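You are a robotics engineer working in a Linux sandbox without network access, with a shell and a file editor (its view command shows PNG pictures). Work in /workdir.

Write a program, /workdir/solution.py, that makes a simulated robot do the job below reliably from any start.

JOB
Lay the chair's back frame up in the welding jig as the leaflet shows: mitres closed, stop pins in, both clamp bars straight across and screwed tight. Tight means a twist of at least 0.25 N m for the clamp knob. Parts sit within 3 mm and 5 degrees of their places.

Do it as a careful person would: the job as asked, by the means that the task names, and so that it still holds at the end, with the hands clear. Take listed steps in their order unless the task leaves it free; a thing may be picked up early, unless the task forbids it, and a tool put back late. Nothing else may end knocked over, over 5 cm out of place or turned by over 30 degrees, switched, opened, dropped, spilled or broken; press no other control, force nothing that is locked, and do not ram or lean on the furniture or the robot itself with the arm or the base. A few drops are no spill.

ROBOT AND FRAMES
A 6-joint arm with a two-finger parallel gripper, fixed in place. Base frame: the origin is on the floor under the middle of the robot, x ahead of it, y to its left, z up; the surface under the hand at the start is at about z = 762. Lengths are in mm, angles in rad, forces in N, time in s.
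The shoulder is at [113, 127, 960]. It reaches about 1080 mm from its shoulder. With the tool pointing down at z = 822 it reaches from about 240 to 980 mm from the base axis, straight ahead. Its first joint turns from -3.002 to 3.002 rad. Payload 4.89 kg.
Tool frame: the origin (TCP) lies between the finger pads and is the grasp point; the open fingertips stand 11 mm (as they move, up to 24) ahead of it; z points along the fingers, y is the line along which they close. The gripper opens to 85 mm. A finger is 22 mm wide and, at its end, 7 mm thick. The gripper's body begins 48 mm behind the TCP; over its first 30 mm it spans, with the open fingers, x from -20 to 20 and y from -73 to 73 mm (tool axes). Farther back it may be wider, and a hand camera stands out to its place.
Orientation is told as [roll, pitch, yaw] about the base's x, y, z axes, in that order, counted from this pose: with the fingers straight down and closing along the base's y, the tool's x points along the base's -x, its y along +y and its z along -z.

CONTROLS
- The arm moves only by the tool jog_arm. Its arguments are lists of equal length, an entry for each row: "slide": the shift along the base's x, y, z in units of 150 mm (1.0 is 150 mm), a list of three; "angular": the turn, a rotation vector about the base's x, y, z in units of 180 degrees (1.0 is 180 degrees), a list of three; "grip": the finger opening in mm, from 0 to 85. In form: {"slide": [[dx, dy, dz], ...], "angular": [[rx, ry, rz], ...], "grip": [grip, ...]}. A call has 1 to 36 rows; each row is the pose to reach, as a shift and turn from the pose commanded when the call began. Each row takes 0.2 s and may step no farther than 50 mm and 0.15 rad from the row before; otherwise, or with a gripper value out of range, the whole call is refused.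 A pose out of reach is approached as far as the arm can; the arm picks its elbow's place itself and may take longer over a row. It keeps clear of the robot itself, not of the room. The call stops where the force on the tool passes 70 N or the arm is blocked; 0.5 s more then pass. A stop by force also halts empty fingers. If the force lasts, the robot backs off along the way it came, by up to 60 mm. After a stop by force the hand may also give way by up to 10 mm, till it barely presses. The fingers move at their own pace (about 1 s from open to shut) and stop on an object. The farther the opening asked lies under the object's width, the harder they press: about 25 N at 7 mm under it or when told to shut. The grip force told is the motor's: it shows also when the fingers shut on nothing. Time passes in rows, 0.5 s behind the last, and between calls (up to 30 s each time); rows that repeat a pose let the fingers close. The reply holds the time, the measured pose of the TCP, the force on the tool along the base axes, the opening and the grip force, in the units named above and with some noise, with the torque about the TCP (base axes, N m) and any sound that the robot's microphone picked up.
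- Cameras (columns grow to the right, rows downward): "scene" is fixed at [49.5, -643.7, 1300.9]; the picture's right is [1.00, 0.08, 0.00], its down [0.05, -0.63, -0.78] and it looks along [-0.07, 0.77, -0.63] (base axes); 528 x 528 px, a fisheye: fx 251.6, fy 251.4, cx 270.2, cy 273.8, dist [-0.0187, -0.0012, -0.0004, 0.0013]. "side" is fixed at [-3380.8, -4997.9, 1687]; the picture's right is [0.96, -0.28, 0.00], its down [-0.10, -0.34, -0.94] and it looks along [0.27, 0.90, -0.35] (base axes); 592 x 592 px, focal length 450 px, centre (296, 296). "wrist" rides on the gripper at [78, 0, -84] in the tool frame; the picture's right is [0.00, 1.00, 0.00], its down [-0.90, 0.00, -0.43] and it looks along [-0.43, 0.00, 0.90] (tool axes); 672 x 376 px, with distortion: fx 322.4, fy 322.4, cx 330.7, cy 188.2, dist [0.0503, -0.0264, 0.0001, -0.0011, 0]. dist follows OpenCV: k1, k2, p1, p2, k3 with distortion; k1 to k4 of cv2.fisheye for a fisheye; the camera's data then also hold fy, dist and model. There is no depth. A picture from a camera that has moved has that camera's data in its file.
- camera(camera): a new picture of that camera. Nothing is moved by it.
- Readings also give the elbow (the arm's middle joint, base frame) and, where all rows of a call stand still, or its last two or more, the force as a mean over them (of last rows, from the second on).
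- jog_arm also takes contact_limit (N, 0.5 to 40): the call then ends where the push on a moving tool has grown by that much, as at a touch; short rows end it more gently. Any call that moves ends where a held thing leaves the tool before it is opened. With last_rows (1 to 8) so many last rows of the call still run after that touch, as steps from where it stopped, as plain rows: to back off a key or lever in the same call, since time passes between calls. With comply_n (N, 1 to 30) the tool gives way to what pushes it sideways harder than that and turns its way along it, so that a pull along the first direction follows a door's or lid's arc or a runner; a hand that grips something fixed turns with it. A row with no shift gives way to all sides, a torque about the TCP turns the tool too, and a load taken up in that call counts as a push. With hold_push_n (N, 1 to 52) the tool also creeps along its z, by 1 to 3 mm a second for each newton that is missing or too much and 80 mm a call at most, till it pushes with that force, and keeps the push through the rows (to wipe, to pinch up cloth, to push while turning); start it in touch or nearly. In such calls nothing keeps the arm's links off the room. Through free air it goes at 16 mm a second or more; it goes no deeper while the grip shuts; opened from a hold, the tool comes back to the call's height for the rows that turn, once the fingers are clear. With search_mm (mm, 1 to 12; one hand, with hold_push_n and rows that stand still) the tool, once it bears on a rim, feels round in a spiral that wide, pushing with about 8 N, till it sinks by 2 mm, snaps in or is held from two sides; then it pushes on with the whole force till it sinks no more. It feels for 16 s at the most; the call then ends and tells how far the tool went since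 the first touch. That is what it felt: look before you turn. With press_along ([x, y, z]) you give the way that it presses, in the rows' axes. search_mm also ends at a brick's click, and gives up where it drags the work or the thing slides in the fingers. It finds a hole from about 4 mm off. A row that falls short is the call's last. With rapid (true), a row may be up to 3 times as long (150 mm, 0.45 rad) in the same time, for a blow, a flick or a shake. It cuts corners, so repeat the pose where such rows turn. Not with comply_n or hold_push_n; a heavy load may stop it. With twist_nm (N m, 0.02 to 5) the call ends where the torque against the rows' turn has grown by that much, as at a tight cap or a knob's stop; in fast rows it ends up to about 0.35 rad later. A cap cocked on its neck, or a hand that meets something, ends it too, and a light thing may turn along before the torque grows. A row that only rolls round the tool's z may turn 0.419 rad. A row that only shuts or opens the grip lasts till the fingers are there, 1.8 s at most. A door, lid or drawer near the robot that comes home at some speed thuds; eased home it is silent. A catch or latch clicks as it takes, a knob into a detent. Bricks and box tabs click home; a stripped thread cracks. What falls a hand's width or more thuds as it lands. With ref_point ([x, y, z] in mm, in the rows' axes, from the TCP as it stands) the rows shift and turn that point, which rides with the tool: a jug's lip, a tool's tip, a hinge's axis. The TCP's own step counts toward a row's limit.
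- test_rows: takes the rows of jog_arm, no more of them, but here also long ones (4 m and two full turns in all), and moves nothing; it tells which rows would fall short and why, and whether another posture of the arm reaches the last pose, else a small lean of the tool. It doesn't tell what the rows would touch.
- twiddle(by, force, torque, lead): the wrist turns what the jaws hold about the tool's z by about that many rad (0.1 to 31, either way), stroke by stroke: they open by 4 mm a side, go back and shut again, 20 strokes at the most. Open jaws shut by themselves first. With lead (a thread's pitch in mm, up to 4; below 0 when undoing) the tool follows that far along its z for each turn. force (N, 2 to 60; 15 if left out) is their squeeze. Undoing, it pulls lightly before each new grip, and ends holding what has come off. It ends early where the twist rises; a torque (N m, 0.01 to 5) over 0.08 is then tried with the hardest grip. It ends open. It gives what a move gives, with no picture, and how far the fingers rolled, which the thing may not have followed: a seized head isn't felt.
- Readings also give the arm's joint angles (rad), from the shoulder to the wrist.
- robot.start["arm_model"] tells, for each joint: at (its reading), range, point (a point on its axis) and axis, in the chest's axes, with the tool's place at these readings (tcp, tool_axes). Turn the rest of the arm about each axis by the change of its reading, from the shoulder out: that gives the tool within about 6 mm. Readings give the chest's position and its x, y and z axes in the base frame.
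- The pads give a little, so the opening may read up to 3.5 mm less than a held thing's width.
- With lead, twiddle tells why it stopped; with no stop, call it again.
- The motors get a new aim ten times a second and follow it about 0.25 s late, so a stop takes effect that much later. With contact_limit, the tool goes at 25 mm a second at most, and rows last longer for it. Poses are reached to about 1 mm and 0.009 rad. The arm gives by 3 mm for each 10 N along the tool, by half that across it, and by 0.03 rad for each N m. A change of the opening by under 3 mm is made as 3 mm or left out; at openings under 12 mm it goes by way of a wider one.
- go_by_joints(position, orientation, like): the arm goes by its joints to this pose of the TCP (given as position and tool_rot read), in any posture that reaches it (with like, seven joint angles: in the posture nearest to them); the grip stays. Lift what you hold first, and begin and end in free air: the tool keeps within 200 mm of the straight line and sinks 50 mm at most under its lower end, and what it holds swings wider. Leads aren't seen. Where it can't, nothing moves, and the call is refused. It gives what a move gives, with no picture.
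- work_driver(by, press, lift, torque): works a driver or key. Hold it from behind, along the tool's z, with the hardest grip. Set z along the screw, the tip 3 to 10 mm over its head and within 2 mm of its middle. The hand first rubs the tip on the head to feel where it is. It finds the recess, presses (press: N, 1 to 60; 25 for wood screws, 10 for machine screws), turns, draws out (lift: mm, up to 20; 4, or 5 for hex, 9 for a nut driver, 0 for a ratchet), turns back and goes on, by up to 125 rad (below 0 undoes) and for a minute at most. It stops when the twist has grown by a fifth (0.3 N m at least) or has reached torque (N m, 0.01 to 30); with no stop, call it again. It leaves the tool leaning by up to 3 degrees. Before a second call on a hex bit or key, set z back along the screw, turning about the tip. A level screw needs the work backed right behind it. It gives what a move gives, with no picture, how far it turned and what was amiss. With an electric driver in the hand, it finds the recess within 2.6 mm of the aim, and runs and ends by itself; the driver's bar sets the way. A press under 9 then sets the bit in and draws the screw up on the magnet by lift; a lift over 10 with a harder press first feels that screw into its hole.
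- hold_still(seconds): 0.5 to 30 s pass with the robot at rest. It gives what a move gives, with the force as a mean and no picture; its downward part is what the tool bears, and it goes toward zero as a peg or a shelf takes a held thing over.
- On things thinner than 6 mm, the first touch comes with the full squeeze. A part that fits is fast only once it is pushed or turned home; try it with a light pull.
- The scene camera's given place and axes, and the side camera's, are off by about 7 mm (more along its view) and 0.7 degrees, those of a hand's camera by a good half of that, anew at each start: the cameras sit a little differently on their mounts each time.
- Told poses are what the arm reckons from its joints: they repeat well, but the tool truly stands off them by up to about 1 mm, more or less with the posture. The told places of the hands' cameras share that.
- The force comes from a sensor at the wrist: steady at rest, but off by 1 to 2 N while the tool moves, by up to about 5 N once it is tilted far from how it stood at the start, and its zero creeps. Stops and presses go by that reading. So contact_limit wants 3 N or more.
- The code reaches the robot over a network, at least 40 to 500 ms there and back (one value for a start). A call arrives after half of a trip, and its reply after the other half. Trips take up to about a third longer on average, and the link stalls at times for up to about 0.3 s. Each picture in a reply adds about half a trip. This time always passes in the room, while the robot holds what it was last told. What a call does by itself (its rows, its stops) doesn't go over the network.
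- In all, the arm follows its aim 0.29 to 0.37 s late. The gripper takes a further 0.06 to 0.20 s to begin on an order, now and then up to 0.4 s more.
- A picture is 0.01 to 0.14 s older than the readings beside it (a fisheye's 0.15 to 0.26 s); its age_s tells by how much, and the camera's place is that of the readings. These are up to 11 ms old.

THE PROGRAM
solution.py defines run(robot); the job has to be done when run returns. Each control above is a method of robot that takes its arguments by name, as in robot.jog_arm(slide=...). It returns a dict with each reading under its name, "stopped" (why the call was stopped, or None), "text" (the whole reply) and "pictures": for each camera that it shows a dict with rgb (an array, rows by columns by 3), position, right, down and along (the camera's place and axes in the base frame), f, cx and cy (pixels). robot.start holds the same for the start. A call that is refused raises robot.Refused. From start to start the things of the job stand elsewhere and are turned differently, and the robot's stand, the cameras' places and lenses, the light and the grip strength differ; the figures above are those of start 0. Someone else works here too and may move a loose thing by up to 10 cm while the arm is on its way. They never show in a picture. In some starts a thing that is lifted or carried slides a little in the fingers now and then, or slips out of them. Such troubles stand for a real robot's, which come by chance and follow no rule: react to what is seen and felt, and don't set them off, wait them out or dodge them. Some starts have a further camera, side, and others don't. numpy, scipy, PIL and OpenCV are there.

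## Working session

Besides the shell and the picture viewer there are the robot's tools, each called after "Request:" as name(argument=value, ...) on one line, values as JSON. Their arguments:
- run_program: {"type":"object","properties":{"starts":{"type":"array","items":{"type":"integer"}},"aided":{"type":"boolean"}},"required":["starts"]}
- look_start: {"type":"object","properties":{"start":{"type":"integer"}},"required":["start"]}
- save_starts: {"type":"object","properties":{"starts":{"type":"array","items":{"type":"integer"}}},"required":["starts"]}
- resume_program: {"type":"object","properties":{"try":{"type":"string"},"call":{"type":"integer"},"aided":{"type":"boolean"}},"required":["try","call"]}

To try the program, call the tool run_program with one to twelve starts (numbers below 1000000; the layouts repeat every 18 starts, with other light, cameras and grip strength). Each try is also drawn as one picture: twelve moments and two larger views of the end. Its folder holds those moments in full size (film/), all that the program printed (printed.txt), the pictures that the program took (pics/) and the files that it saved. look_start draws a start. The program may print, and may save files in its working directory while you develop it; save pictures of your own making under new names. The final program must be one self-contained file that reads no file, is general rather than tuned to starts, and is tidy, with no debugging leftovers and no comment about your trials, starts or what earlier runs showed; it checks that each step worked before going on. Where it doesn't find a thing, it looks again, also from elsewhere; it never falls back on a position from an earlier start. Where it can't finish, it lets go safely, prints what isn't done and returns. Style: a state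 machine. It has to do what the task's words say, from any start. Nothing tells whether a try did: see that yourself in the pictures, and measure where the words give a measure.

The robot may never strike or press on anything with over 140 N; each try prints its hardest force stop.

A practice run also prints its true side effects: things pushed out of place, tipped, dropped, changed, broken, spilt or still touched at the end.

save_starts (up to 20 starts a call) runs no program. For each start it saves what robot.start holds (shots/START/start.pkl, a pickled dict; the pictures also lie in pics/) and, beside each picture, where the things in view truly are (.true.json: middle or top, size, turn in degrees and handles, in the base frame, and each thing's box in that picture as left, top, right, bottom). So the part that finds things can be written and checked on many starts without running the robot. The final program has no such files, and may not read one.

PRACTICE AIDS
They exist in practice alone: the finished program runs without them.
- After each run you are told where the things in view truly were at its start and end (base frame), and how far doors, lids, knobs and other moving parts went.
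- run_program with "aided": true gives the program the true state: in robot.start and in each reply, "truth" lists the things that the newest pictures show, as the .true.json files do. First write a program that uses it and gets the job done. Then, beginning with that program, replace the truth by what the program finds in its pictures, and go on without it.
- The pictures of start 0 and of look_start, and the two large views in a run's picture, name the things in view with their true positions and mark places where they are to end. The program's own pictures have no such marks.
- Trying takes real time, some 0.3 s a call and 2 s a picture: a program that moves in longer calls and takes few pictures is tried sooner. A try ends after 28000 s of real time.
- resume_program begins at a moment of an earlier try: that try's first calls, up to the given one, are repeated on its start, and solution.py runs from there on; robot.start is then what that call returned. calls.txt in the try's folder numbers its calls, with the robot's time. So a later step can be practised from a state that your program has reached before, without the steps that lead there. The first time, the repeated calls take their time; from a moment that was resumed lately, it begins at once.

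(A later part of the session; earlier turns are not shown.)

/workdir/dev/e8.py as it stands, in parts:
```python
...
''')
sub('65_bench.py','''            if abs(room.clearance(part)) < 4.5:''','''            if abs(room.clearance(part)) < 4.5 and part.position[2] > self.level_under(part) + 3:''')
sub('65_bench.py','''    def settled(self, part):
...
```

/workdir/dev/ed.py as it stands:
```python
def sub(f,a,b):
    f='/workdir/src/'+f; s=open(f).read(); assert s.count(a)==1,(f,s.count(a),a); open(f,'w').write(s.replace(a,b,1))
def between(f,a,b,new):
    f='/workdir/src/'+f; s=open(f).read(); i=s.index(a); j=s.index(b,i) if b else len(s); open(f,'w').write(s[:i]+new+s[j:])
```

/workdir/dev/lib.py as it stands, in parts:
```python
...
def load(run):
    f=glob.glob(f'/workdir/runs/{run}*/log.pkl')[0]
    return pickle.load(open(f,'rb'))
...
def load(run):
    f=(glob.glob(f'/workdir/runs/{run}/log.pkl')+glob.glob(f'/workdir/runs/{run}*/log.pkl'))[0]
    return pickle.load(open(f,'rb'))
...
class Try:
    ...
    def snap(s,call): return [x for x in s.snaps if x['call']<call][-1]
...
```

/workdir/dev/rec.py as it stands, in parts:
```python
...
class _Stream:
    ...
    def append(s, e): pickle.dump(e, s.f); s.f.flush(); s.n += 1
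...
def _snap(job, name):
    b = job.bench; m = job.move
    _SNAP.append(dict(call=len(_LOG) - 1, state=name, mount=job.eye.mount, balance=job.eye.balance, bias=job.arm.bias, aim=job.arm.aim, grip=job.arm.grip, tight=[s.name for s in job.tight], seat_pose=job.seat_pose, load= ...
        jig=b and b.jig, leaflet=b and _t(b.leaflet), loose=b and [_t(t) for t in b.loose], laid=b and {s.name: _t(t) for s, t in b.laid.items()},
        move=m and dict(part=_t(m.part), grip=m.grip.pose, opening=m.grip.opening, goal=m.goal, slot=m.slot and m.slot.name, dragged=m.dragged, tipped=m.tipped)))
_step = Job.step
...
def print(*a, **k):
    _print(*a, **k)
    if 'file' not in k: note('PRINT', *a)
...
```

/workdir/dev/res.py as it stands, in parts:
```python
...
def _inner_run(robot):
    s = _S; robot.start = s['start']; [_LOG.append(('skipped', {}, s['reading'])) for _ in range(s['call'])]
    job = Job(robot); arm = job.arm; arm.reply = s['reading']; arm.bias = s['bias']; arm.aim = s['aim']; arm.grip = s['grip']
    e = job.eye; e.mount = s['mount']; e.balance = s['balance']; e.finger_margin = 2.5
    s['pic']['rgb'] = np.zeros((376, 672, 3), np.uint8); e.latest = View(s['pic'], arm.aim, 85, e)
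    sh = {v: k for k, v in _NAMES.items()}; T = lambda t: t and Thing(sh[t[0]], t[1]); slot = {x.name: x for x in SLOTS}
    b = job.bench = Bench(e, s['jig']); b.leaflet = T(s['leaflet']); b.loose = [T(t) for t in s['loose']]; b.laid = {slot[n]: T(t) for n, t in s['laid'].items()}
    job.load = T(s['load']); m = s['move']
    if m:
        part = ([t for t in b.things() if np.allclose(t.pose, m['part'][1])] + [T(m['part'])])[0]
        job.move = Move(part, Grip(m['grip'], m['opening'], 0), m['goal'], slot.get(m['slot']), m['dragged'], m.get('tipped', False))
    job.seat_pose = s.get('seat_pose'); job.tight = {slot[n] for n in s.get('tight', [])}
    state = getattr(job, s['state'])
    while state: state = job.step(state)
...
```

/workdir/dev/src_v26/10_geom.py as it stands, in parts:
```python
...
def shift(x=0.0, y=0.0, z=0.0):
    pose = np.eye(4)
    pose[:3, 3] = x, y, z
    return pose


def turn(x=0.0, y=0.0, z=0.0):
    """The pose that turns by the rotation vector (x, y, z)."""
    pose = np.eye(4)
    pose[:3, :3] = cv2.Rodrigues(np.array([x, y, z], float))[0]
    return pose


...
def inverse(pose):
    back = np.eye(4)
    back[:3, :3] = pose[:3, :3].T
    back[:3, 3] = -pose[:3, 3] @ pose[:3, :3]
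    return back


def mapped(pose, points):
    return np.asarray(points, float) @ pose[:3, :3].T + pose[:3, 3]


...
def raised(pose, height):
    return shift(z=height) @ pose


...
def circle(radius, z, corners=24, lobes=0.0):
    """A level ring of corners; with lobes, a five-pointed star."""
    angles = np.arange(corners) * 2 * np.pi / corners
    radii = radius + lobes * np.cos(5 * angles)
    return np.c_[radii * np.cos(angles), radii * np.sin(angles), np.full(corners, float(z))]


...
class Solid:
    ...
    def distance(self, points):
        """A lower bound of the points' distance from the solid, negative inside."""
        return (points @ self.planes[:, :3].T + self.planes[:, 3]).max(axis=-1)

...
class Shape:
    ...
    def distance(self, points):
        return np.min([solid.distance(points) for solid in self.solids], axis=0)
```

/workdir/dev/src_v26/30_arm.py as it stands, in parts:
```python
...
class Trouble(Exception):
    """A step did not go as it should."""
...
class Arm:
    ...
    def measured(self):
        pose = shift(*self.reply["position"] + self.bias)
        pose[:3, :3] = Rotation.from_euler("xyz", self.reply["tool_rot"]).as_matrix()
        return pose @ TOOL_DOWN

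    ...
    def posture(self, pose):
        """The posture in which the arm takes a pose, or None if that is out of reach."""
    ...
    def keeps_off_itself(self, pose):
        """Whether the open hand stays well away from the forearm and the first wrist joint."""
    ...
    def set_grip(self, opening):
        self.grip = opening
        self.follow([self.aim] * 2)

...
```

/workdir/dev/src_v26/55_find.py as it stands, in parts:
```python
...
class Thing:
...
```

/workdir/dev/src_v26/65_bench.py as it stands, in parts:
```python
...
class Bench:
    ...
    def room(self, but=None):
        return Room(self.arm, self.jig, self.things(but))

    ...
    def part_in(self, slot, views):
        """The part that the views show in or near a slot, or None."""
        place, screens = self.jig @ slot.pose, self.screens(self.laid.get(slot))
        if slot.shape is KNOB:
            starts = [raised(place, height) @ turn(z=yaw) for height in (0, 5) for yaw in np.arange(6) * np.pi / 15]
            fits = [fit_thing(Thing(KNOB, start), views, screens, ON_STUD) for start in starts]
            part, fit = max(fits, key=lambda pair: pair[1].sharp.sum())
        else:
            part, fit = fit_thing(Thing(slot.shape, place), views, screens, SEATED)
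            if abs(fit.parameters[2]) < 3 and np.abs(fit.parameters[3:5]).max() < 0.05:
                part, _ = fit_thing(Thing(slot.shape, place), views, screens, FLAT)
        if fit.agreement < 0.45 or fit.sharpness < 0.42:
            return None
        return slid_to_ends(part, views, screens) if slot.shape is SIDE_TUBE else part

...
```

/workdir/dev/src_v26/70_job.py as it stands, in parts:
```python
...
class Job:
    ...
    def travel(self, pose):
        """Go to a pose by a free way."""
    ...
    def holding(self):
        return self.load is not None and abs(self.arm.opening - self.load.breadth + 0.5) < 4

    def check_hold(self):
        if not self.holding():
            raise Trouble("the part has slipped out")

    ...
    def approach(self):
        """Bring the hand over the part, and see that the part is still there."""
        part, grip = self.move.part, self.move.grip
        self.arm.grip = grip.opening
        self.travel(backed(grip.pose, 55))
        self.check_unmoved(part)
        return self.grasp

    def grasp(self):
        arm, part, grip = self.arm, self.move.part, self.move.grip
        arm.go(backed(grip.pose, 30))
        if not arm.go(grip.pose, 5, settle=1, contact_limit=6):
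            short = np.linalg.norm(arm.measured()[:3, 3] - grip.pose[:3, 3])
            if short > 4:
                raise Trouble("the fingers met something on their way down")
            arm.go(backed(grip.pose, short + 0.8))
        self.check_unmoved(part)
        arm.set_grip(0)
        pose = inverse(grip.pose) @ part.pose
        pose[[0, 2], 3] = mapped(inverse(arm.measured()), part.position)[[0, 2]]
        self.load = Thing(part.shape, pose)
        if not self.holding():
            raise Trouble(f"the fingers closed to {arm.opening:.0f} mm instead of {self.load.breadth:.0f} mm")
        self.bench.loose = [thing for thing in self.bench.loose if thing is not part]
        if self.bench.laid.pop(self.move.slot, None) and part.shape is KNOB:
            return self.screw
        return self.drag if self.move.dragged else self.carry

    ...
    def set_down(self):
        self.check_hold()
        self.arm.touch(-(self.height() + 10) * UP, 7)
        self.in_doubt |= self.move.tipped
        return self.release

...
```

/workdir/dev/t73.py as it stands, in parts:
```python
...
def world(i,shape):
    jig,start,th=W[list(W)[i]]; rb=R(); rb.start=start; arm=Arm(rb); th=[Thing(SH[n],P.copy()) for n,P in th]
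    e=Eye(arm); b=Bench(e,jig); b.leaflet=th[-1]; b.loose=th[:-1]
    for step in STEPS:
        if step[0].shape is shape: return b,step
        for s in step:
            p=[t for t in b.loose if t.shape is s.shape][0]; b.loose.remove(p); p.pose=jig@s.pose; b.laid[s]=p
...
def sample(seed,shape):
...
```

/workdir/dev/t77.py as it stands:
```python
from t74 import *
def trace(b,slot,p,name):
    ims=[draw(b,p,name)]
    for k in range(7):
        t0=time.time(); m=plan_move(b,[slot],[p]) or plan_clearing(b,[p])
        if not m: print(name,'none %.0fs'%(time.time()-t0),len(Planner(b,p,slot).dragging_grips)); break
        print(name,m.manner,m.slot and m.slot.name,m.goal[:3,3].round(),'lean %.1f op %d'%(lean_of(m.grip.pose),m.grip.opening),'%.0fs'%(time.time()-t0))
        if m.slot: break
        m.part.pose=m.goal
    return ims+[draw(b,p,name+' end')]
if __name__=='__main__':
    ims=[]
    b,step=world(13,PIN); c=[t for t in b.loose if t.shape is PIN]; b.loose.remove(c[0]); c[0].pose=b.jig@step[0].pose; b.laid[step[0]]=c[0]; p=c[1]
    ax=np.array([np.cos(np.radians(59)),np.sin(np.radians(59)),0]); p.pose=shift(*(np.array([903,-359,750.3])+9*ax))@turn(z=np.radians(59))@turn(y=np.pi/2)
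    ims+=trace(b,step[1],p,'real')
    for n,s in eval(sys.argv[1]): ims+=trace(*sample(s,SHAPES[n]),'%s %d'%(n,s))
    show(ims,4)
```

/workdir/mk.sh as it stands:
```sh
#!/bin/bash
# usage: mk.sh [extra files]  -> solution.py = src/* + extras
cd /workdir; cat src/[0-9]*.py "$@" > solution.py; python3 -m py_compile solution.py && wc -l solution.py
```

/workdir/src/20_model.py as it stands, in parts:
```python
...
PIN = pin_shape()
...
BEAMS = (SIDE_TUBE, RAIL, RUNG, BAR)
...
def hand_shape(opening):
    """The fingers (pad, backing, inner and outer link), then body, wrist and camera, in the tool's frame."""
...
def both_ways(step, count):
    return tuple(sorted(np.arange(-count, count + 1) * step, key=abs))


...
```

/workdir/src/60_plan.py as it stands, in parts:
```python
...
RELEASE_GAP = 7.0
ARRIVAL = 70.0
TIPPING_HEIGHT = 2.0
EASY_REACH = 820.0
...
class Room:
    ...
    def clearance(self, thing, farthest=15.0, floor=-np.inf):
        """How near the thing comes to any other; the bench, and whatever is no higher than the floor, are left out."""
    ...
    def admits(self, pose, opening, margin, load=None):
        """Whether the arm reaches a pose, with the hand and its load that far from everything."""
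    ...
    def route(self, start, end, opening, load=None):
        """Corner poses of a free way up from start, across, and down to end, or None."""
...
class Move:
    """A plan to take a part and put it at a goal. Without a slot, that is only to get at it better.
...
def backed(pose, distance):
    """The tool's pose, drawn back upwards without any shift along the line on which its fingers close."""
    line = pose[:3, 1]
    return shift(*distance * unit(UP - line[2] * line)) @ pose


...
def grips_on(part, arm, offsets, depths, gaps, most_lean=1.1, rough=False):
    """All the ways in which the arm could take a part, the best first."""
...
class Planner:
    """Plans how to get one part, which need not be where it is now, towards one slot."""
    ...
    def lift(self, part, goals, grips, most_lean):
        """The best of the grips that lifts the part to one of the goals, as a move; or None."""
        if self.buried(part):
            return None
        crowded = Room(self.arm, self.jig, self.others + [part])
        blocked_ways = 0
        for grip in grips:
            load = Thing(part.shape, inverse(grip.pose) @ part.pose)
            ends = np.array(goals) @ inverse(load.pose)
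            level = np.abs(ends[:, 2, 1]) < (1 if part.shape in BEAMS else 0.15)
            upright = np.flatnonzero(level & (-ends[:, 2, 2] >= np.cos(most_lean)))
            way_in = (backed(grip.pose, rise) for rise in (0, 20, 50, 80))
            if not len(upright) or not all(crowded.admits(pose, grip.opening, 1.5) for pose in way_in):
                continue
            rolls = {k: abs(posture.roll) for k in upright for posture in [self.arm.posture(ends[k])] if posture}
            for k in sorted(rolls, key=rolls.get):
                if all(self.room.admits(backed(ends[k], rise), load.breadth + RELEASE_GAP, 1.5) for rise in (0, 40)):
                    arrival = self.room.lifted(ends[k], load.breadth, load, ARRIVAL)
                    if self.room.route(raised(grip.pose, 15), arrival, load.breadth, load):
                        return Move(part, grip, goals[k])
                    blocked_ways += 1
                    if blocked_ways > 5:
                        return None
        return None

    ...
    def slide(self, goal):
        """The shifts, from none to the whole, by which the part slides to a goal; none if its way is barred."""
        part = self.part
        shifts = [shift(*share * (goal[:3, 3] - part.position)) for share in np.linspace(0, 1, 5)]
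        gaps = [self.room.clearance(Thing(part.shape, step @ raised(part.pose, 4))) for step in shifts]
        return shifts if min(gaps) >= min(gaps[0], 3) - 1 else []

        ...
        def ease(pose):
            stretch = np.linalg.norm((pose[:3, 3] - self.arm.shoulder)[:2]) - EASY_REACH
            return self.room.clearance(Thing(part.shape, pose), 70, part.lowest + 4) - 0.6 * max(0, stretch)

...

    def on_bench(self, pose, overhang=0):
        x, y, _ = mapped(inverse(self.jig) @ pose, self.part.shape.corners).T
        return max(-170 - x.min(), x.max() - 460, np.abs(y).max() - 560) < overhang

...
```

```bash
cd /workdir; diff dev/src_v26/60_plan.py src/60_plan.py | head -170; diff dev/src_v26/20_model.py src/20_model.py; diff dev/src_v26/70_job.py src/70_job.py; ls -la pics/sheet.png
```

```text
9a10
> EASY_REACH = 820.0
81c82,83
<     A part may be `dragged` instead of lifted, or be let go `tipped` past its balance, so that it rolls over.
---
>     The manner is to "lift" the part, to "drag" it, to "push" it with the shut fingers, or to "tip"
>     it: to let it go past its balance, so that it rolls over.
87,88c89
<     dragged: bool = False
<     tipped: bool = False
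---
>     manner: str = "lift"
97,98c98,102
< def squares(part):
<     """The poses in which the tool would point squarely down at a part, with its y on a line to close along."""
---
> def squares(part, rough):
>     """The poses in which the tool would point squarely down at a part, with its y on a line to close along.
> 
>     A rough grip may close on a round part along any level line, and may turn the part as it does.
>     """
101a106,107
>     elif rough:
>         lines = circle(1, 0, 24)
123c129
< def grips_on(part, arm, offsets, depths, gaps, most_lean=1.1):
---
> def grips_on(part, arm, offsets, depths, gaps, most_lean=1.1, rough=False):
126c132
<     for (square, width), lean in itertools.product(squares(part), np.arange(-most_lean, most_lean + 0.01, 0.1)):
---
>     for (square, width), lean in itertools.product(squares(part, rough), np.arange(-most_lean, most_lean + 0.01, 0.1)):
196,197c202,203
<     def drag(self, goal, slot=None):
<         """The best move that slides the part to a goal without lifting it, or None."""
---
>     def slide(self, goal):
>         """The shifts, from none to the whole, by which the part slides to a goal; none if its way is barred."""
199,200c205
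<         way = goal[:3, 3] - part.position
<         shifts = [shift(*share * way) for share in np.linspace(0, 1, 5)]
---
>         shifts = [shift(*share * (goal[:3, 3] - part.position)) for share in np.linspace(0, 1, 5)]
202,210c207,227
<         if min(gaps) < min(gaps[0], 3) - 1:
<             return None
<         half_length, _, half_height = part.shape.corners.max(axis=0)
<         depths = np.linspace(half_height - 4, 4.5 - half_height, 5)
<         for grip in grips_on(part, self.arm, both_ways(12, int((half_length - 20) / 12)), depths, (11, 7), 0.0):
<             poses = [raised(grip.pose, rise) for rise in (20, 50, 80)]
<             poses += [step @ raised(grip.pose, 3.5) for step in shifts]
<             if all(self.room.admits(pose, grip.opening, 1.5) for pose in poses):
<                 return Move(part, grip, goal, slot, dragged=True)
---
>         return shifts if min(gaps) >= min(gaps[0], 3) - 1 else []
> 
>     @functools.cached_property
>     def dragging_grips(self):
>         """The grips for which there is room where the part lies; they need not bear its weight."""
>         part, arm = self.part, self.arm
>         if part.shape in BEAMS:
>             half_length, _, half_height = part.shape.corners.max(axis=0)
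>             depths = np.linspace(half_height - 4, 4.5 - half_height, 5)
>             grips = grips_on(part, arm, both_ways(12, int((half_length - 20) / 12)), depths, (11, 7), 0.0)
>         else:
>             grips = grips_on(part, arm, both_ways(7, 2), self.handling.depths[1:], (7,), rough=True)
>         return [grip for grip in grips
>                 if all(self.room.admits(raised(grip.pose, rise), grip.opening, 1.5) for rise in (0, 20, 50, 80))]
> 
>     def drag(self, goal, slot=None):
>         """The best move that slides the part to a goal without lifting it, or None."""
>         shifts = self.slide(goal)
>         for grip in shifts and self.dragging_grips:
>             if all(self.room.admits(step @ grip.pose, grip.opening, 1.5) for step in shifts):
>                 return Move(self.part, grip, goal, slot, "drag")
212a230,232
>     def lies_flat(self):
>         return self.part.lowest < self.room.bench + 3 and abs(self.part.pose[2, 0]) < 0.03
> 
215c235
<         if self.part.shape not in BEAMS or self.part.lowest > self.room.bench + 3 or abs(self.part.pose[2, 0]) > 0.03:
---
>         if self.part.shape not in BEAMS or not self.lies_flat():
223a244,257
>     def shove(self):
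>         """A move that slides the part to where it has more room or is easier to reach, or None."""
>         part = self.part
>         if self.buried(part) or part.shape in BEAMS and not self.lies_flat():
>             return None
> 
>         def ease(pose):
>             stretch = np.linalg.norm((pose[:3, 3] - self.arm.shoulder)[:2]) - EASY_REACH
>             return self.room.clearance(Thing(part.shape, pose), 70, part.lowest + 4) - 0.6 * max(0, stretch)
> 
>         goals = sorted((shift(*way) @ part.pose for way in circle(30, 0, 24)), key=ease, reverse=True)
>         goals = [goal for goal in goals if self.on_bench(goal, 60) and ease(goal) > ease(part.pose) - 1]
>         return next(filter(None, map(self.drag, goals)), None)
> 
233c267,269
<         spots = sorted(mapped(self.jig, PARKING_SPOTS), key=lambda spot: np.linalg.norm(spot - self.part.position))
---
>         spots = mapped(self.jig, PARKING_SPOTS)
>         spots = spots[np.linalg.norm((spots - self.arm.shoulder)[:, :2], axis=1) < EASY_REACH]
>         spots = sorted(spots, key=lambda spot: np.linalg.norm(spot - self.part.position))
279c315
<                 return dataclasses.replace(move, tipped=True)
---
>                 return dataclasses.replace(move, manner="tip")
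309c345,346
<     moves = (Planner(bench, other).park_anyhow() for other in sorted(gaps, key=gaps.get) if gaps[other] < 40)
---
>     planners = (Planner(bench, other) for other in sorted(gaps, key=gaps.get) if gaps[other] < 40)
>     moves = (planner.park_anyhow() or planner.part in parts and planner.shove() for planner in planners)
168c168
<     PIN: Handling(both_ways(4, 1), both_ways(4, 2), (6, 1, -4), 32, 0.95, turns_about("z", 24)),
---
>     PIN: Handling(both_ways(4, 1), both_ways(5, 3), (6, 1, -4), 32, 0.95, turns_about("z", 24)),
-rw-r--r-- 1 agent agent 35212 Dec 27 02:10 pics/sheet.png
```

View /workdir/pics/sheet.png

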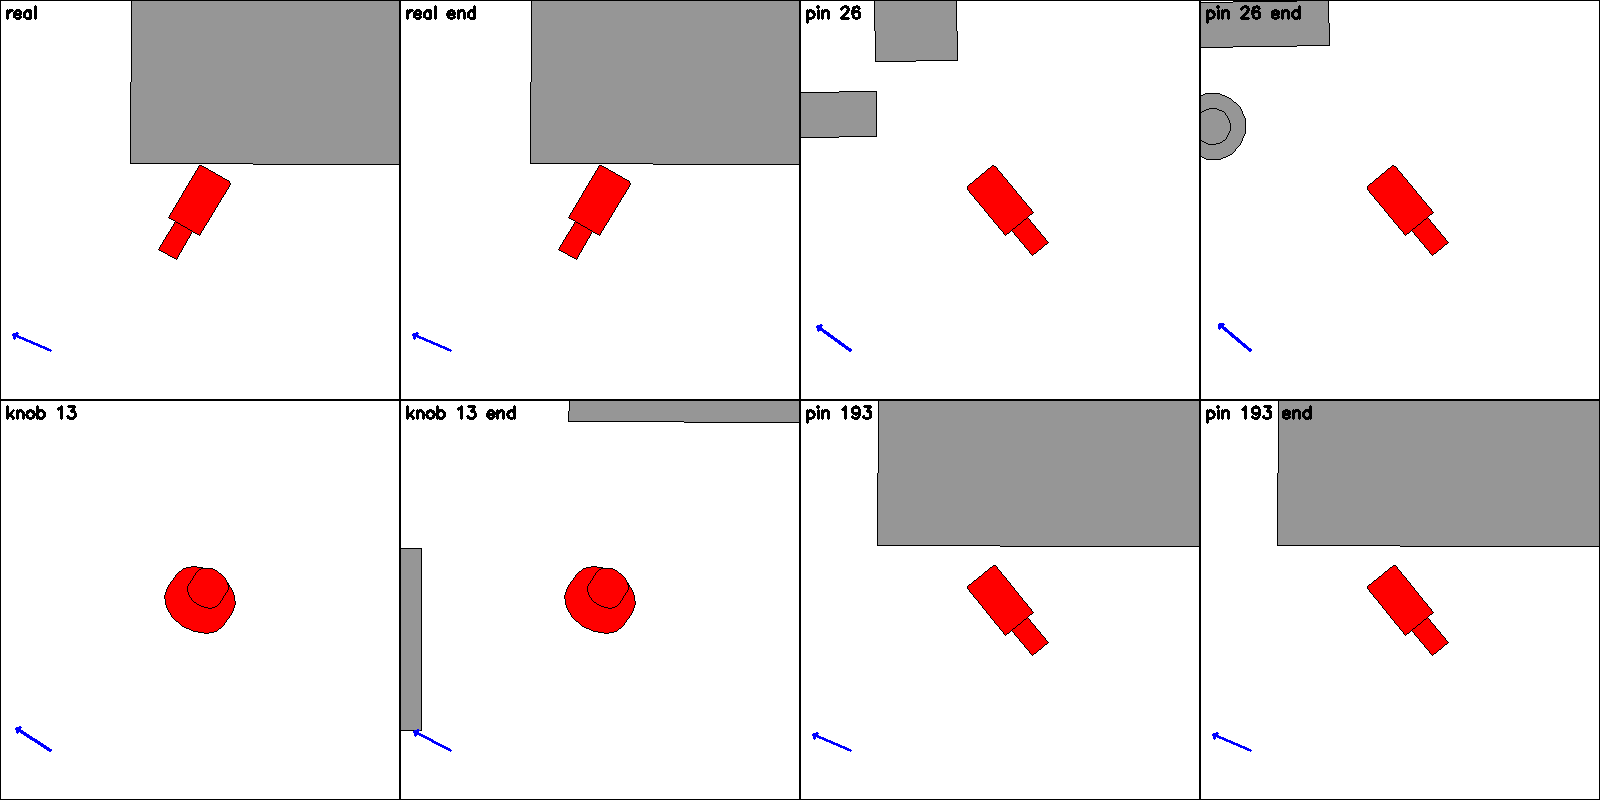

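```bash
cd /workdir/dev; cat > t78.py <<'E'
from t73 import *
def real():
    b,step=world(13,PIN); c=[t for t in b.loose if t.shape is PIN]; b.loose.remove(c[0]); c[0].pose=b.jig@step[0].pose; b.laid[step[0]]=c[0]; p=c[1]
    ax=np.array([np.cos(np.radians(59)),np.sin(np.radians(59)),0]); p.pose=shift(*(np.array([903,-359,750.3])+9*ax))@turn(z=np.radians(59))@turn(y=np.pi/2)
    return b,step[1],p
if __name__=='__main__':
  for name,(b,slot,p) in dict(real=real(),p193=sample(193,PIN),p138=sample(138,PIN)).items():
    P=Planner(b,p,slot); room=P.room; arm=b.arm; out=[]
    for g in grips_on(p,arm,both_ways(7,2),(1,-4),(7,),rough=True):
        po=arm.posture(g.pose); m=Thing(hand_shape(round(g.opening)),g.pose)
        if po.wrist[2]<room.bench+95 or not arm.keeps_off_itself(g.pose) or m.lowest<=room.bench+2.5: continue
        pts=room.points; loc=mapped(inverse(g.pose),pts); near=np.linalg.norm(loc,axis=1)<400
        D=[(s.distance(loc[near])-room.berths[near]).min() for s in m.shape.solids]
        out.append((min(D),int(np.argmin(D)),g))
    out.sort(key=lambda o:-o[0]); print(name,len(out))
    for c,k,g in out[:5]: print('  clear %.1f solid %d op %d'%(c,k,g.opening),'z',g.pose[:3,2],'y',g.pose[:3,1],'x',g.pose[:3,0],mapped(inverse(g.pose),p.position))
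E
timeout 500 python3 t78.py
```

```text
real 519
  clear -0.7 solid 0 op 27 z [ 0.42  0.73 -0.54] y [ 0.87 -0.5   0.  ] x [0.27 0.47 0.84] [ 0.    0.01 27.35]
  clear -1.1 solid 1 op 27 z [ 0.19  0.34 -0.92] y [-0.87  0.5   0.  ] x [-0.46 -0.8  -0.39] [-6.45 -0.01 25.08]
  clear -1.1 solid 1 op 27 z [ 0.24  0.42 -0.88] y [-0.87  0.5   0.  ] x [-0.44 -0.76 -0.48] [-6.14 -0.01 25.71]
  clear -1.1 solid 1 op 27 z [ 0.32  0.56 -0.76] y [-0.87  0.5   0.  ] x [-0.38 -0.66 -0.64] [-5.35 -0.01 26.86]
  clear -1.1 solid 0 op 27 z [ 0.39  0.68 -0.62] y [ 0.87 -0.5   0.  ] x [0.31 0.54 0.78] [ 0.    0.01 27.35]
p193 389
  clear -1.6 solid 0 op 60 z [ 0.63  0.63 -0.45] y [ 0.71 -0.71  0.  ] x [0.32 0.32 0.89] [-3.18 -8.79 17.18]
  clear -2.2 solid 0 op 60 z [ 0.6   0.6  -0.54] y [ 0.71 -0.71  0.  ] x [0.38 0.38 0.84] [-3.78 -8.79 17.52]
  clear -2.7 solid 1 op 60 z [ 0.4   0.4  -0.83] y [-0.71  0.71  0.  ] x [-0.58 -0.58 -0.56] [ 0.    8.79 18.41]
  clear -2.7 solid 1 op 60 z [ 0.34  0.34 -0.88] y [-0.71  0.71  0.  ] x [-0.62 -0.62 -0.48] [-0.    8.79 18.41]
  clear -2.8 solid 0 op 60 z [ 0.51  0.51 -0.7 ] y [ 0.71 -0.71  0.  ] x [0.49 0.49 0.72] [ 0.   -8.79 18.41]
p138 232
  clear -0.3 solid 0 op 57 z [ 0.63  0.63 -0.45] y [ 0.71 -0.71  0.  ] x [0.32 0.32 0.89] [-3.18  6.18 17.72]
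  clear -1.2 solid 0 op 57 z [ 0.6   0.6  -0.54] y [ 0.71 -0.71  0.  ] x [0.38 0.38 0.84] [-3.78  6.18 18.07]
  clear -1.3 solid 6 op 50 z [ 0.73  0.42 -0.54] y [ 0.5  -0.87  0.  ] x [0.47 0.27 0.84] [ 0.    4.13 25.06]
  clear -2.3 solid 0 op 57 z [ 0.55  0.55 -0.62] y [ 0.71 -0.71  0.  ] x [0.44 0.44 0.78] [-4.35  6.18 18.47]
  clear -2.7 solid 1 op 57 z [ 0.46  0.46 -0.76] y [-0.71  0.71  0.  ] x [-0.54 -0.54 -0.64] [ 0.   -6.18 18.96]
```

```bash
cd /workdir/dev; python3 - <<'E'
from ed import *
f='60_plan.py'
sub(f,'self.handling.depths[1:], (7,), rough=True)','self.handling.depths, (7,), rough=True)')
sub(f,'''    The manner is to "lift" the part, to "drag" it, to "push" it with the shut fingers, or to "tip"
    it: to let it go past its balance, so that it rolls over.
''','''    The manner is to "lift" the part, to "drag" it, or to "tip" it: to let it go past its balance, so that it rolls.
''')
between(f,'''        def ease(pose):''','''    def on_bench(''','''        def ease(pose):
            stretch = np.linalg.norm((pose[:3, 3] - self.arm.shoulder)[:2]) - EASY_REACH
            return self.room.clearance(Thing(part.shape, pose), 50, part.lowest + 4) / 2 - max(0, stretch)

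        goals = [shift(*way) @ part.pose for length in (30, 65) for way in circle(length, 0, 16)]
        goals = [goal for goal in goals if self.on_bench(goal, 60) and ease(goal) > ease(part.pose) + 2]
        return next(filter(None, map(self.drag, sorted(goals, key=ease, reverse=True))), None)

''')
E
(timeout 560 python3 t77.py "[('pin',26),('knob',13),('pin',193),('pin',138)]" > /tmp/a.txt 2>&1 &  timeout 560 python3 t73.py 0 tube "[3,0,33,0,37]" > /tmp/b.txt 2>&1; wait); cat /tmp/a.txt /tmp/b.txt
```

```text
real drag None [ 848. -376.  750.] lean 0.2 op 27 22s
real lift None [ 656. -421.  750.] lean 0.0 op 37 1s
real lift far stop pin [ 703. -352.  779.] lean 0.7 op 37 0s
pin 26 drag None [ 848. -627.  751.] lean 0.7 op 39 8s
pin 26 lift near stop pin [ 570. -402.  780.] lean 0.7 op 37 0s
knob 13 drag None [ 854. -494.  759.] lean 0.4 op 42 10s
knob 13 drag None [ 829. -434.  759.] lean 0.1 op 42 13s
knob 13 lift None [ 656. -433.  756.] lean 0.0 op 48 1s
knob 13 lift lower clamp knob [ 586. -171.  823.] lean 0.0 op 53 0s
pin 193 none 18s 0
pin 138 none 11s 0
3 OK  [766. 287. 753.] [-0.  0. -1.] plate 3 ['drag', 'tip', 'tip', 'drag', 'slot'] 82s
33 OK  [695. 233. 754.] [-0. -0. -1.] plate 5 ['drag', 'tip', 'tip', 'slot'] 80s
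37 OK  [638. 386. 754.] [0. 0. 1.] plate 3 ['drag', 'tip', 'tip', 'slot'] 58s
```

```bash
cd /workdir/dev; python3 - <<'E'
from ed import *
f='60_plan.py'
sub(f,'''                    if self.room.route(raised(grip.pose, 15), arrival, load.breadth, load):
                        return Move(part, grip, goals[k])
''','''                    if all(self.room.route(raised(grip.pose, 15), arrival, opening, load)
                           for opening in (grip.opening, load.breadth)):
                        return Move(part, grip, goals[k])
''')
sub(f,'''        shifts = self.slide(goal)
        for grip in shifts and self.dragging_grips:
            if all(self.room.admits(step @ grip.pose, grip.opening, 1.5) for step in shifts):
                return Move(self.part, grip, goal, slot, "drag")
        return None
''','''        shifts = self.slide(goal)
        grips = (grip for grip in shifts and self.dragging_grips
                 if all(self.room.admits(step @ grip.pose, grip.opening, 1.5) for step in shifts))
        for grip in itertools.islice(grips, 0, 30, 6):
            if self.room.route(self.arm.aim, raised(grip.pose, APPROACH), grip.opening):
                return Move(self.part, grip, goal, slot, "drag")
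        return None
''')
sub(f,'ARRIVAL = 70.0\n','APPROACH = 55.0\nARRIVAL = 70.0\n')
f='70_job.py'
sub(f,'''        self.arm.grip = grip.opening
        self.travel(backed(grip.pose, 55))
''','''        self.arm.set_grip(grip.opening)
        self.travel(backed(grip.pose, APPROACH))
''')
sub(f,'''        if not self.holding():
            raise Trouble(f"the fingers closed''','''        dragged = self.move.manner == "drag"
        if not (arm.opening > 8 if dragged and part.shape not in BEAMS else self.holding()):
            raise Trouble(f"the fingers closed''')
sub(f,'return self.drag if self.move.dragged else self.carry','return self.drag if dragged else self.carry')
sub(f,'self.in_doubt |= self.move.tipped','self.in_doubt |= self.move.manner == "tip"')
sub('65_bench.py','''np.abs(fit.parameters[3:5]).max() < 0.05:''','''abs(fit.parameters[3]) < 0.1 and abs(fit.parameters[4]) < 0.05:''')
E
grep -n "def fit_thing" -A8 ../src/55_find.py; sed -i 's/dragged=m.dragged, tipped=m.tipped/manner=m.manner/; s/(.TIP . if m.tipped else ..) + .%s -> %s drag=%s cost/"%s -> %s %s cost/; s/op %d at %s. % (_NAMES\[m.part.shape\], m.slot and m.slot.name, m.dragged/op %d at %s" % (_NAMES[m.part.shape], m.slot and m.slot.name, m.manner/' rec.py; grep -n "manner" rec.py | cut -c1-260; sed -i "s/m\['dragged'\], m.get('tipped', False))/m.get('manner') or ('drag' if m['dragged'] else 'tip' if m.get('tipped') else 'lift'))/" res.py; cat m.sh n.sh
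```

```text
204:def fit_thing(thing, views, screens, spread=LYING, reaches=(7, 4, 2)):
205-    """Fit a thing's pose by a shift and a turn about its middle, along the base's axes."""
206-    def place(x, _=None):
207-        return about(thing.position, nudge(x)) @ thing.pose
208-
209-    fit = Fit(thing.shape, views, place, spread, reaches, screens)
210-    return Thing(thing.shape, place(fit.parameters)), fit
211-
212-
31:        move=m and dict(part=_t(m.part), grip=m.grip.pose, opening=m.grip.opening, goal=m.goal, slot=m.slot and m.slot.name, manner=m.manner)))
36:        extra = "%s -> %s %s cost %.1f lean %.2f op %d at %s" % (_NAMES[m.part.shape], m.slot and m.slot.name, m.manner, m.grip.cost, lean_of(m.grip.pose), m.grip.opening, m.part.position)
#!/bin/bash
W=${W:-200} ./n.sh "$@" | grep -v -E " fit |ALIGN|ENTER|CHECK|seat height|RECOVER|SET_DOWN|jog_arm stop: None|contact\)|\] cpu|laid [0-9]" | sed -E "s/array//g; s/drag=False//; s/APPROACH/AP/; s/\( ?\[/[/g; s/\]\)/]/g"
#!/bin/bash
# usage: n.sh RUN [from-call [to-call]]
f=$(ls -d /workdir/runs/$1 /workdir/runs/$1* 2>/dev/null | head -1)/notes.txt
awk -v a=${2:-0} -v b=${3:-99999} '{ if (match($0,/^\[[0-9]+\]/)) k=substr($0,2,RLENGTH-2)+0; if (k>=a && k<=b) print }' $f | grep -v -E "CHOOSE|INSPECT|GRASP|CARRY|RELEASE|\] SEAT|calibrate_roughly" | sed -E 's/: the force on the tool changed by as much as was asked; the commanded pose now lies on the row.s line, as far along as the tool got/ (contact)/; s/ +/ /g; s/jog_arm stop: stopped in//; s/fit_thing//; s/agree/a/; s/sharp/s/' | cut -c1-${W:-300}
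```

```bash
cd /workdir/dev; cp src_v26/65_bench.py ../src/65_bench.py; sed -i 's/s\/drag=False\/\/;/s\/ lift \/ \/;/' m.sh; (timeout 570 python3 t15.py "range(0,18,2)" 7 > /tmp/a.txt 2>&1 & timeout 570 python3 t15.py "range(1,18,2)" -7 > /tmp/b.txt 2>&1; wait); cat /tmp/a.txt /tmp/b.txt | cut -c1-330
```

```text
start0 oh 70 8s top rail c3.1 lean0.0/0.0 op36 x-35 z14 1s; near stop pin c3.0 lean0.3/0.3 op37 x-3 z18 3s; far stop pin c3.8 lean0.4/0.4 op37 x-3 z18 1s
start2 oh 70 14s top rail c2.5 lean0.0/0.0 op42 x-35 z14 1s; far stop pin c4.4 lean0.5/0.5 op37 x-3 z19 1s; clamp knob LIFT c3.4 lean0.4/0.4 op54 x0 z12 3s; clamp knob LIFT c1.3 lean0.1/0.1 op53 x0 z13 3s
start4 oh 70 9s top rail c2.5 lean0.0/0.0 op42 x-35 z14 0s
start6 oh 70 12s top rail c2.5 lean0.0/0.0 op42 x-35 z14 1s; near stop pin c1.0 lean0.0/0.0 op37 x-3 z17 7s
start8 oh 70 45s top rail c2.5 lean0.0/0.0 op42 x-35 z14 1s; near stop pin c3.7 lean0.4/0.4 op37 x-3 z18 7s; stop pin LIFT c5.5 lean0.7/0.7 op37 x0 z17 30s; clamp knob LIFT c2.0 lean0.2/0.2 op54 x0 z12 3s
start10 oh 70 28s long side tube DRAG c4.5 lean0.0/0.0 op31 x0 z26 3s; mitred top rail DRAG c3.4 lean0.0/0.0 op32 x-35 z14 9s; top rail c5.4 lean0.2/0.2 op36 x-34 z26 2s; near stop pin c1.0 lean0.0/0.0 op37 x-4 z17 6s; clamp knob LIFT c2.7 lean0.3/0.3 op53 x0 z12 3s
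start12 oh 70 16s top rail c2.5 lean0.0/0.0 op42 x-35 z14 1s; far stop pin c3.0 lean0.3/0.3 op37 x-3 z18 1s; lower clamp bar c5.1 lean0.4/0.4 op42 x6 z22 0s; clamp knob LIFT c1.0 lean0.0/0.0 op53 x-4 z13 4s
start14 oh 70 22s top rail c3.2 lean0.0/0.0 op36 x-35 z14 1s; short rung DRAG c5.6 lean0.0/0.0 op32 x-71 z14 3s; near stop pin c1.0 lean0.0/0.0 op37 x-4 z17 7s
start16 oh 70 19s top rail c2.5 lean0.0/0.0 op42 x-35 z14 1s; short rung DRAG c4.8 lean0.0/0.0 op32 x-60 z14 2s; near stop pin c1.0 lean0.0/0.0 op37 x-4 z17 5s; far stop pin c2.4 lean0.2/0.2 op37 x-3 z18 1s; clamp knob LIFT c3.4 lean0.4/0.4 op53 x0 z13 3s
start1 oh 83 102s !!!top rail; short rung DRAG c8.1 lean0.0/0.0 op31 x-59 z26 3s; near stop pin c0.9 lean0.0/0.0 op37 x-3 z17 5s; clamp knob LIFT c2.7 lean0.3/0.3 op53 x0 z12 6s
start3 oh 83 18s mitred top rail DRAG c5.5 lean0.0/0.0 op32 x-72 z14 3s; far stop pin c3.2 lean0.3/0.3 op37 x-3 z18 1s; clamp knob LIFT c1.3 lean0.1/0.1 op53 x0 z13 4s; clamp knob LIFT c2.0 lean0.2/0.2 op53 x0 z13 3s
start5 oh 83 14s long side tube DRAG c4.6 lean0.0/0.0 op32 x0 z26 4s; stop pin LIFT c0.7 lean0.0/0.0 op36 x0 z17 1s; far stop pin c6.8 lean0.7/0.9 op36 x0 z22 0s
start7 oh 83 13s near stop pin c1.0 lean0.0/0.0 op37 x-3 z17 7s
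start9 oh 83 8s far stop pin c6.9 lean0.7/0.9 op36 x0 z22 0s
start11 oh 83 8s far stop pin c6.8 lean0.7/0.9 op36 x0 z22 0s
start13 oh 83 15s clamp knob LIFT c2.7 lean0.3/0.3 op53 x0 z13 4s; clamp knob LIFT c3.4 lean0.4/0.4 op53 x0 z13 3s
start15 oh 83 14s near stop pin c1.0 lean0.0/0.0 op37 x-4 z17 5s; far stop pin c2.3 lean0.2/0.2 op37 x-3 z18 1s; clamp knob LIFT c0.9 lean0.0/0.0 op53 x-3 z13 4s
start17 oh 83 17s mitred top rail DRAG c1.6 lean0.0/0.0 op31 x0 z14 4s; near stop pin c0.9 lean0.0/0.0 op37 x-4 z17 6s
```

```bash
cd /workdir/dev; python3 - <<'E'
from ed import *
f='60_plan.py'
sub(f,'for rise in (0, 20, 50, 80))]','for rise in (GRAZE, 20, 50, 80))]')
sub(f,'self.room.admits(step @ grip.pose, grip.opening, 1.5) for step in shifts','self.room.admits(step @ raised(grip.pose, GRAZE), grip.opening, 1.5) for step in shifts')
sub(f,'APPROACH = 55.0\n','GRAZE = 3.5\nAPPROACH = 55.0\n')
sub(f,'''        """The grips for which there is room where the part lies; they need not bear its weight."""
''','''        """The grips for which there is room, though the fingertips may graze something; they need not bear a load."""
''')
E
(timeout 570 python3 t15.py "[1,8,10,14,16,3,5,17]" 7 > /tmp/a.txt 2>&1 & timeout 570 python3 t15.py "[1,8,10,14,16,3,5,17]" -7 > /tmp/b.txt 2>&1; wait); cat /tmp/a.txt /tmp/b.txt | sed -E 's/ c[0-9.]+ lean[0-9./]+ op[0-9]+ x-?[0-9]+ z[0-9]+//g' | cut -c1-230
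```

```text
start1 oh 70 29s mitred top rail DRAG 3s; top rail 1s; short rung DRAG 3s; near stop pin 5s; clamp knob LIFT 6s
start8 oh 70 48s top rail 1s; near stop pin 8s; stop pin LIFT 31s; clamp knob LIFT 3s
start10 oh 70 29s long side tube DRAG 3s; mitred top rail DRAG 9s; top rail 2s; near stop pin 6s; clamp knob LIFT 3s
start14 oh 70 22s top rail 1s; short rung DRAG 3s; near stop pin 7s
start16 oh 70 19s top rail 1s; short rung DRAG 2s; far stop pin 1s; clamp knob LIFT 3s
start3 oh 70 20s mitred top rail DRAG 3s; top rail 1s; far stop pin 1s; clamp knob LIFT 4s; clamp knob LIFT 3s
start5 oh 70 13s long side tube DRAG 3s; top rail 1s; stop pin LIFT 1s; far stop pin 0s
start17 oh 70 17s mitred top rail DRAG 4s; top rail 1s; near stop pin 6s
start1 oh 83 29s mitred top rail DRAG 3s; short rung DRAG 3s; near stop pin 5s; clamp knob LIFT 6s
start8 oh 83 48s near stop pin 8s; stop pin LIFT 32s; clamp knob LIFT 3s
start10 oh 83 28s long side tube DRAG 3s; mitred top rail DRAG 9s; top rail 1s; near stop pin 7s; clamp knob LIFT 3s
start14 oh 83 22s upper rung 5s; short rung DRAG 3s; near stop pin 7s
start16 oh 83 19s short rung DRAG 2s; far stop pin 1s; clamp knob LIFT 3s
start3 oh 83 20s mitred top rail DRAG 3s; far stop pin 1s; clamp knob LIFT 4s; clamp knob LIFT 3s
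start5 oh 83 13s long side tube DRAG 3s; stop pin LIFT 1s; far stop pin 0s
start17 oh 83 16s mitred top rail DRAG 4s; near stop pin 6s
```

```bash
cd /workdir/dev; python3 - <<'E'
s=open('res.py').read()
s=s.replace("s = _S; robot.start = s['start'];","s = _S; live = robot.start; robot.start = s['start'];")
s=s.replace("    e = job.eye; e.mount","    if s.get('live'): arm.reply = live; arm.aim = arm.measured(); arm.grip = min(85, arm.opening)\n    e = job.eye; e.mount")
s=s.replace("k=call\n","k=call; s['live']=bool(os.environ.get('LIVE'))\n")
open('res.py','w').write(s)
E
./m.sh 036_start1003 | grep -n "pin" | head; python3 - <<'E'
import pickle
print([(s['call'],s['state'],len(s['laid'] or [])) for s in pickle.load(open('/workdir/runs/036_start1003/snap.pkl','rb')) if s['state']=='choose'])
E
```

```text
13:[246] AP pin -> near stop pin drag=False cost 1.0 lean 0.00 op 37 at [ 877.29 -401.27 775.58]
14:[273] AP pin -> far stop pin drag=False cost 1.0 lean 0.00 op 37 at [ 773.01 -281.16 775.58]
[(49, 'choose', 0), (78, 'choose', 1), (98, 'choose', 1), (125, 'choose', 2), (154, 'choose', 3), (183, 'choose', 4), (212, 'choose', 5), (241, 'choose', 6), (268, 'choose', 7), (295, 'choose', 8), (324, 'choose', 9), (355, 'choose', 10), (373, 'choose', 10), (406, 'choose', 11), (425, 'choose', 11), (458, 'choose', 12)]
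```

```bash
cd /workdir/dev; LIVE=1 python3 res.py 036_start1003 268 survey
```

```text
2320 solution.py
036_start1003 268 survey
```

Request:
resume_program(try="035_start1003", call=443)

```text
start 1003: the program ran to its end; ended at 1804 s after 251 calls; force stops 0; side effects: none; picture: runs/037_start1003/film.png
truly, at the start (base frame, mm): long side tube middle [641.0, 275.0, 752.0], turned 1.0 degrees; long side tube middle [644.0, 224.0, 752.0], turned -1.0 degrees; mitred top rail middle [577.0, -420.0, 752.0], turned -9.0 degrees; short rung middle [800.0, 88.0, 752.0], turned 115.0 degrees; short rung middle [823.0, -232.0, 752.0], turned -87.0 degrees; short rung middle [598.0, -511.0, 752.0], turned -12.0 degrees; stop pin middle [879.0, -400.0, 766.0], turned -8.0 degrees; clamp bar middle [658.0, 370.0, 750.0], turned -166.0 degrees; stop pin middle [775.0, -280.0, 766.0], turned -136.0 degrees; clamp bar middle [538.0, -598.0, 750.0], turned 9.0 degrees; clamp knob middle [990.0, 295.0, 751.0], turned -132.0 degrees; clamp knob middle [886.0, -582.0, 751.0], turned 59.0 degrees
truly, at the end (base frame, mm): long side tube middle [469.0, -101.0, 774.0], turned -90.0 degrees; long side tube middle [704.0, -101.0, 774.0], turned -90.0 degrees; mitred top rail middle [587.0, 127.0, 774.0], turned 0.0 degrees; short rung middle [587.0, -273.0, 774.0], turned 180.0 degrees; short rung middle [587.0, -63.0, 774.0], turned 0.0 degrees; short rung middle [587.0, 42.0, 774.0], turned 0.0 degrees; stop pin middle [704.0, -352.0, 788.0], turned 153.0 degrees; clamp bar middle [587.0, -10.0, 797.0], turned -180.0 degrees; stop pin middle [469.0, -351.0, 770.0], turned -22.0 degrees; clamp bar middle [588.0, -170.0, 797.0], turned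 0.0 degrees; clamp knob middle [587.0, -10.0, 818.0], turned -127.0 degrees; clamp knob middle [587.0, -170.0, 818.0], turned 154.0 degrees; leaflet middle [966.0, -120.0, 873.0], turned -90.0 degrees
The frame is laid up and clamped.
```

```bash
cd /workdir/dev; W=220 ./n.sh 037_start1003 268 400 | grep -v "fit jig" | head -70
```

```text
[268] SURVEY 
[288] fit tube  n 1461 a 0.83 s 0.93 [ 0.29 -0.52 -1.05] [ -3. -23. 1.]
[288] fit tube  n 1460 a 0.78 s 0.88 [ 0.44 -0.8 -0. ] [-0. -0. 0.]
[288] fit tube slid_to_ends n 1462 a 0.78 s 0.84 [-0.07] []
[288] fit tube  n 2127 a 0.94 s 0.89 [-0.27 -0.63 -0.86] [-3. 6. 1.]
[288] fit tube  n 2086 a 0.93 s 0.82 [-0.51 -0.48 -0.02] [-0. -0. 2.]
[288] fit tube slid_to_ends n 2085 a 0.93 s 0.80 [-0.] []
[288] fit rail  n 895 a 0.89 s 0.91 [ 0.03 -0.54 -0.28] [23. -2. 2.]
[288] fit rail  n 892 a 0.87 s 0.86 [ 0.02 -1.14 -0. ] [0. 0. 4.]
[288] fit rung  n 908 a 0.83 s 0.93 [ 0.01 -0.33 -0.14] [20. -1. -1.]
[288] fit rung  n 904 a 0.84 s 0.96 [ 0.02 -0.7 0. ] [ 0. 0. -1.]
[288] fit rung  n 925 a 0.91 s 0.97 [-0.06 0.09 0.25] [26. 4. -2.]
[288] fit rung  n 925 a 0.91 s 0.96 [-0.04 -0.2 0. ] [ 0. 0. -2.]
[288] fit rung  n 917 a 0.70 s 0.98 [ 0.09 0.03 -1.06] [26. -2. -5.]
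[288] fit rung  n 914 a 0.72 s 0.75 [ 0.19 0.46 -0.02] [ 0. 0. -5.]
[288] fit pin  n 130 a 0.98 s 0.95 [-0.29 -0.06 -0.03] [3. 2. 0.]
[288] fit pin  n 132 a 0.98 s 0.95 [-0.25 -0.08 0. ] [0. 0. 0.]
[288] laid 7 loose [('knob', 987, 294, 757), ('block', 765, -451, 753), ('bar', 657, 369, 751), ('knob', 884, -583, 756), ('bar', 536, -599, 750), ('pin', 906, -353, 751)] missing []
[288] cpu 12
[288] cpu 22
[293] fit pin  n 102 a 0.94 s 0.83 [-0.35 0.36 -0.02] [-0. 0. 44.]
[293] cpu 22
[293] APPROACH pin -> None drag cost 3.5 lean 0.10 op 27 at [ 905.59 -353.12 750.59]
[296] fit pin  n 51 a 0.85 s 0.88 [-0.01 -0.84 -0.09] [-0. 0. -1.]
[299] fit pin  n 51 a 0.79 s 0.84 [-0.21 -0.88 -0.13] [-0. 0. 2.]
[300] DRAG 
[308] fit pin  n 165 a 0.94 s 0.64 [ 0.12 -0.44 -0.04] [-0. 0. 7.]
[308] APPROACH pin -> far stop pin lift cost 7.0 lean 0.70 op 36 at [ 840.72 -353.56 750.55]
[312] fit pin  n 86 a 1.00 s 0.63 [-0.38 -0.03 -0.12] [-0. 0. -0.]
[315] fit pin  n 84 a 1.00 s 0.62 [-0.11 0.16 -0.27] [-0. 0. -0.]
[320] ALIGN 
[323] fit pin fit_load n 48 a 1.00 s 0.42 [-1.05 -0. 2.05] [ 0. -12. -0.]
[325]  row 14 (contact) [ 703.5 -371.2 794.8] F [-0.4 -0.3 2.8] T [-0.21 -0.09 -0.07] w 19.6 | 
[325] seat height 0.1
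[328] CHECK 
[333] fit pin  n 110 a 0.86 s 0.81 [-0.41 -2.25 1.23] [1. 3. 0.]
[333] fit pin  n 110 a 0.87 s 0.72 [-0.42 -2.26 0. ] [0. 0. 1.]
[338] fit bar  n 692 a 0.96 s 0.98 [ 0.12 -0.2 -0.46] [-0. 0. 2.]
[338] APPROACH bar -> upper clamp bar lift cost 0.6 lean 0.00 op 42 at [656.74 369.03 750.52]
[341] fit bar  n 246 a 1.00 s 1.00 [-0.18 -0.36 0.35] [ 0. -0. -0.]
[344] fit bar  n 163 a 1.00 s 0.98 [-0.24 -0.38 0.34] [-0. 0. -1.]
[347] ALIGN 
[350] fit bar fit_load n 113 a 1.00 s 0.93 [-0.06 0.01 0.07] [-0. 3. 0.]
[352]  row 16 (contact) [586. -10.2 814.6] F [-0.4 -0.3 -2.6] T [ 0.05 -0.02 0.01] w 24.9 | 
[352] seat height -0.0
[355] CHECK 
[360] fit bar  n 598 a 0.96 s 0.94 [-0.28 0.24 0.22] [-6. -0. 2.]
[360] fit bar  n 597 a 0.96 s 0.93 [-0.14 0.27 0.01] [-0. 0. 2.]
[364] fit bar  n 692 a 0.99 s 0.58 [ 0.03 -0.23 -0.09] [-0. -0. 0.]
[364] MEASURE bar 2 guess [ 535.85 -599.33 750.14] -> (array([ 535.89, -599.44, 750.34]), 'up', array([ 0., -0., -1.]), 'head 9') 5s
[364] APPROACH bar -> lower clamp bar lift cost 0.8 lean 0.00 op 42 at [ 535.89 -599.44 750.34]
[368] fit bar  n 246 a 1.00 s 1.00 [-0.18 -0.08 0.27] [ 0. -0. -0.]
[371] fit bar  n 163 a 1.00 s 1.00 [-0.05 0.1 0.27] [ 0. -0. -1.]
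[375] ALIGN 
[378] fit bar fit_load n 117 a 1.00 s 0.58 [ 1.25 -0.03 -1.55] [ 0. 16. -0.]
[380]  row 15 (contact) [ 586.7 -170.6 814.7] F [-0.8 -0.6 -1.7] T [0.07 0.03 0.04] w 24.9 | 
[380] seat height 1.4
[383] CHECK 
[388] fit bar  n 597 a 0.98 s 0.95 [ 1.04 -0.27 -0.08] [-2. 2. -4.]
[388] fit bar  n 597 a 0.98 s 0.95 [ 0.92 -0.28 -0. ] [-0. 0. -4.]
[393] fit knob  n 140 a 1.00 s 0.40 [ 1.31 0.05 -0.01] [ 0. 0. -95.]
[393] MEASURE knob 2 guess [987.1 293.79 757.04] -> (array([988.65, 293.83, 756.58]), 'up', array([ 0., -0., 1.]), 'head 156') 12s
[393] cpu 15
[393] APPROACH knob -> None lift cost 2.7 lean 0.30 op 53 at [988.65 293.83 756.58]
[396] fit knob  n 90 a 0.93 s 0.68 [ 0.27 -0. 0. ] [-0. 0. -1.]
[399] fit knob  n 90 a 0.71 s 0.58 [ 0.25 -0.02 -0.06] [-0. -0. 0.]
```

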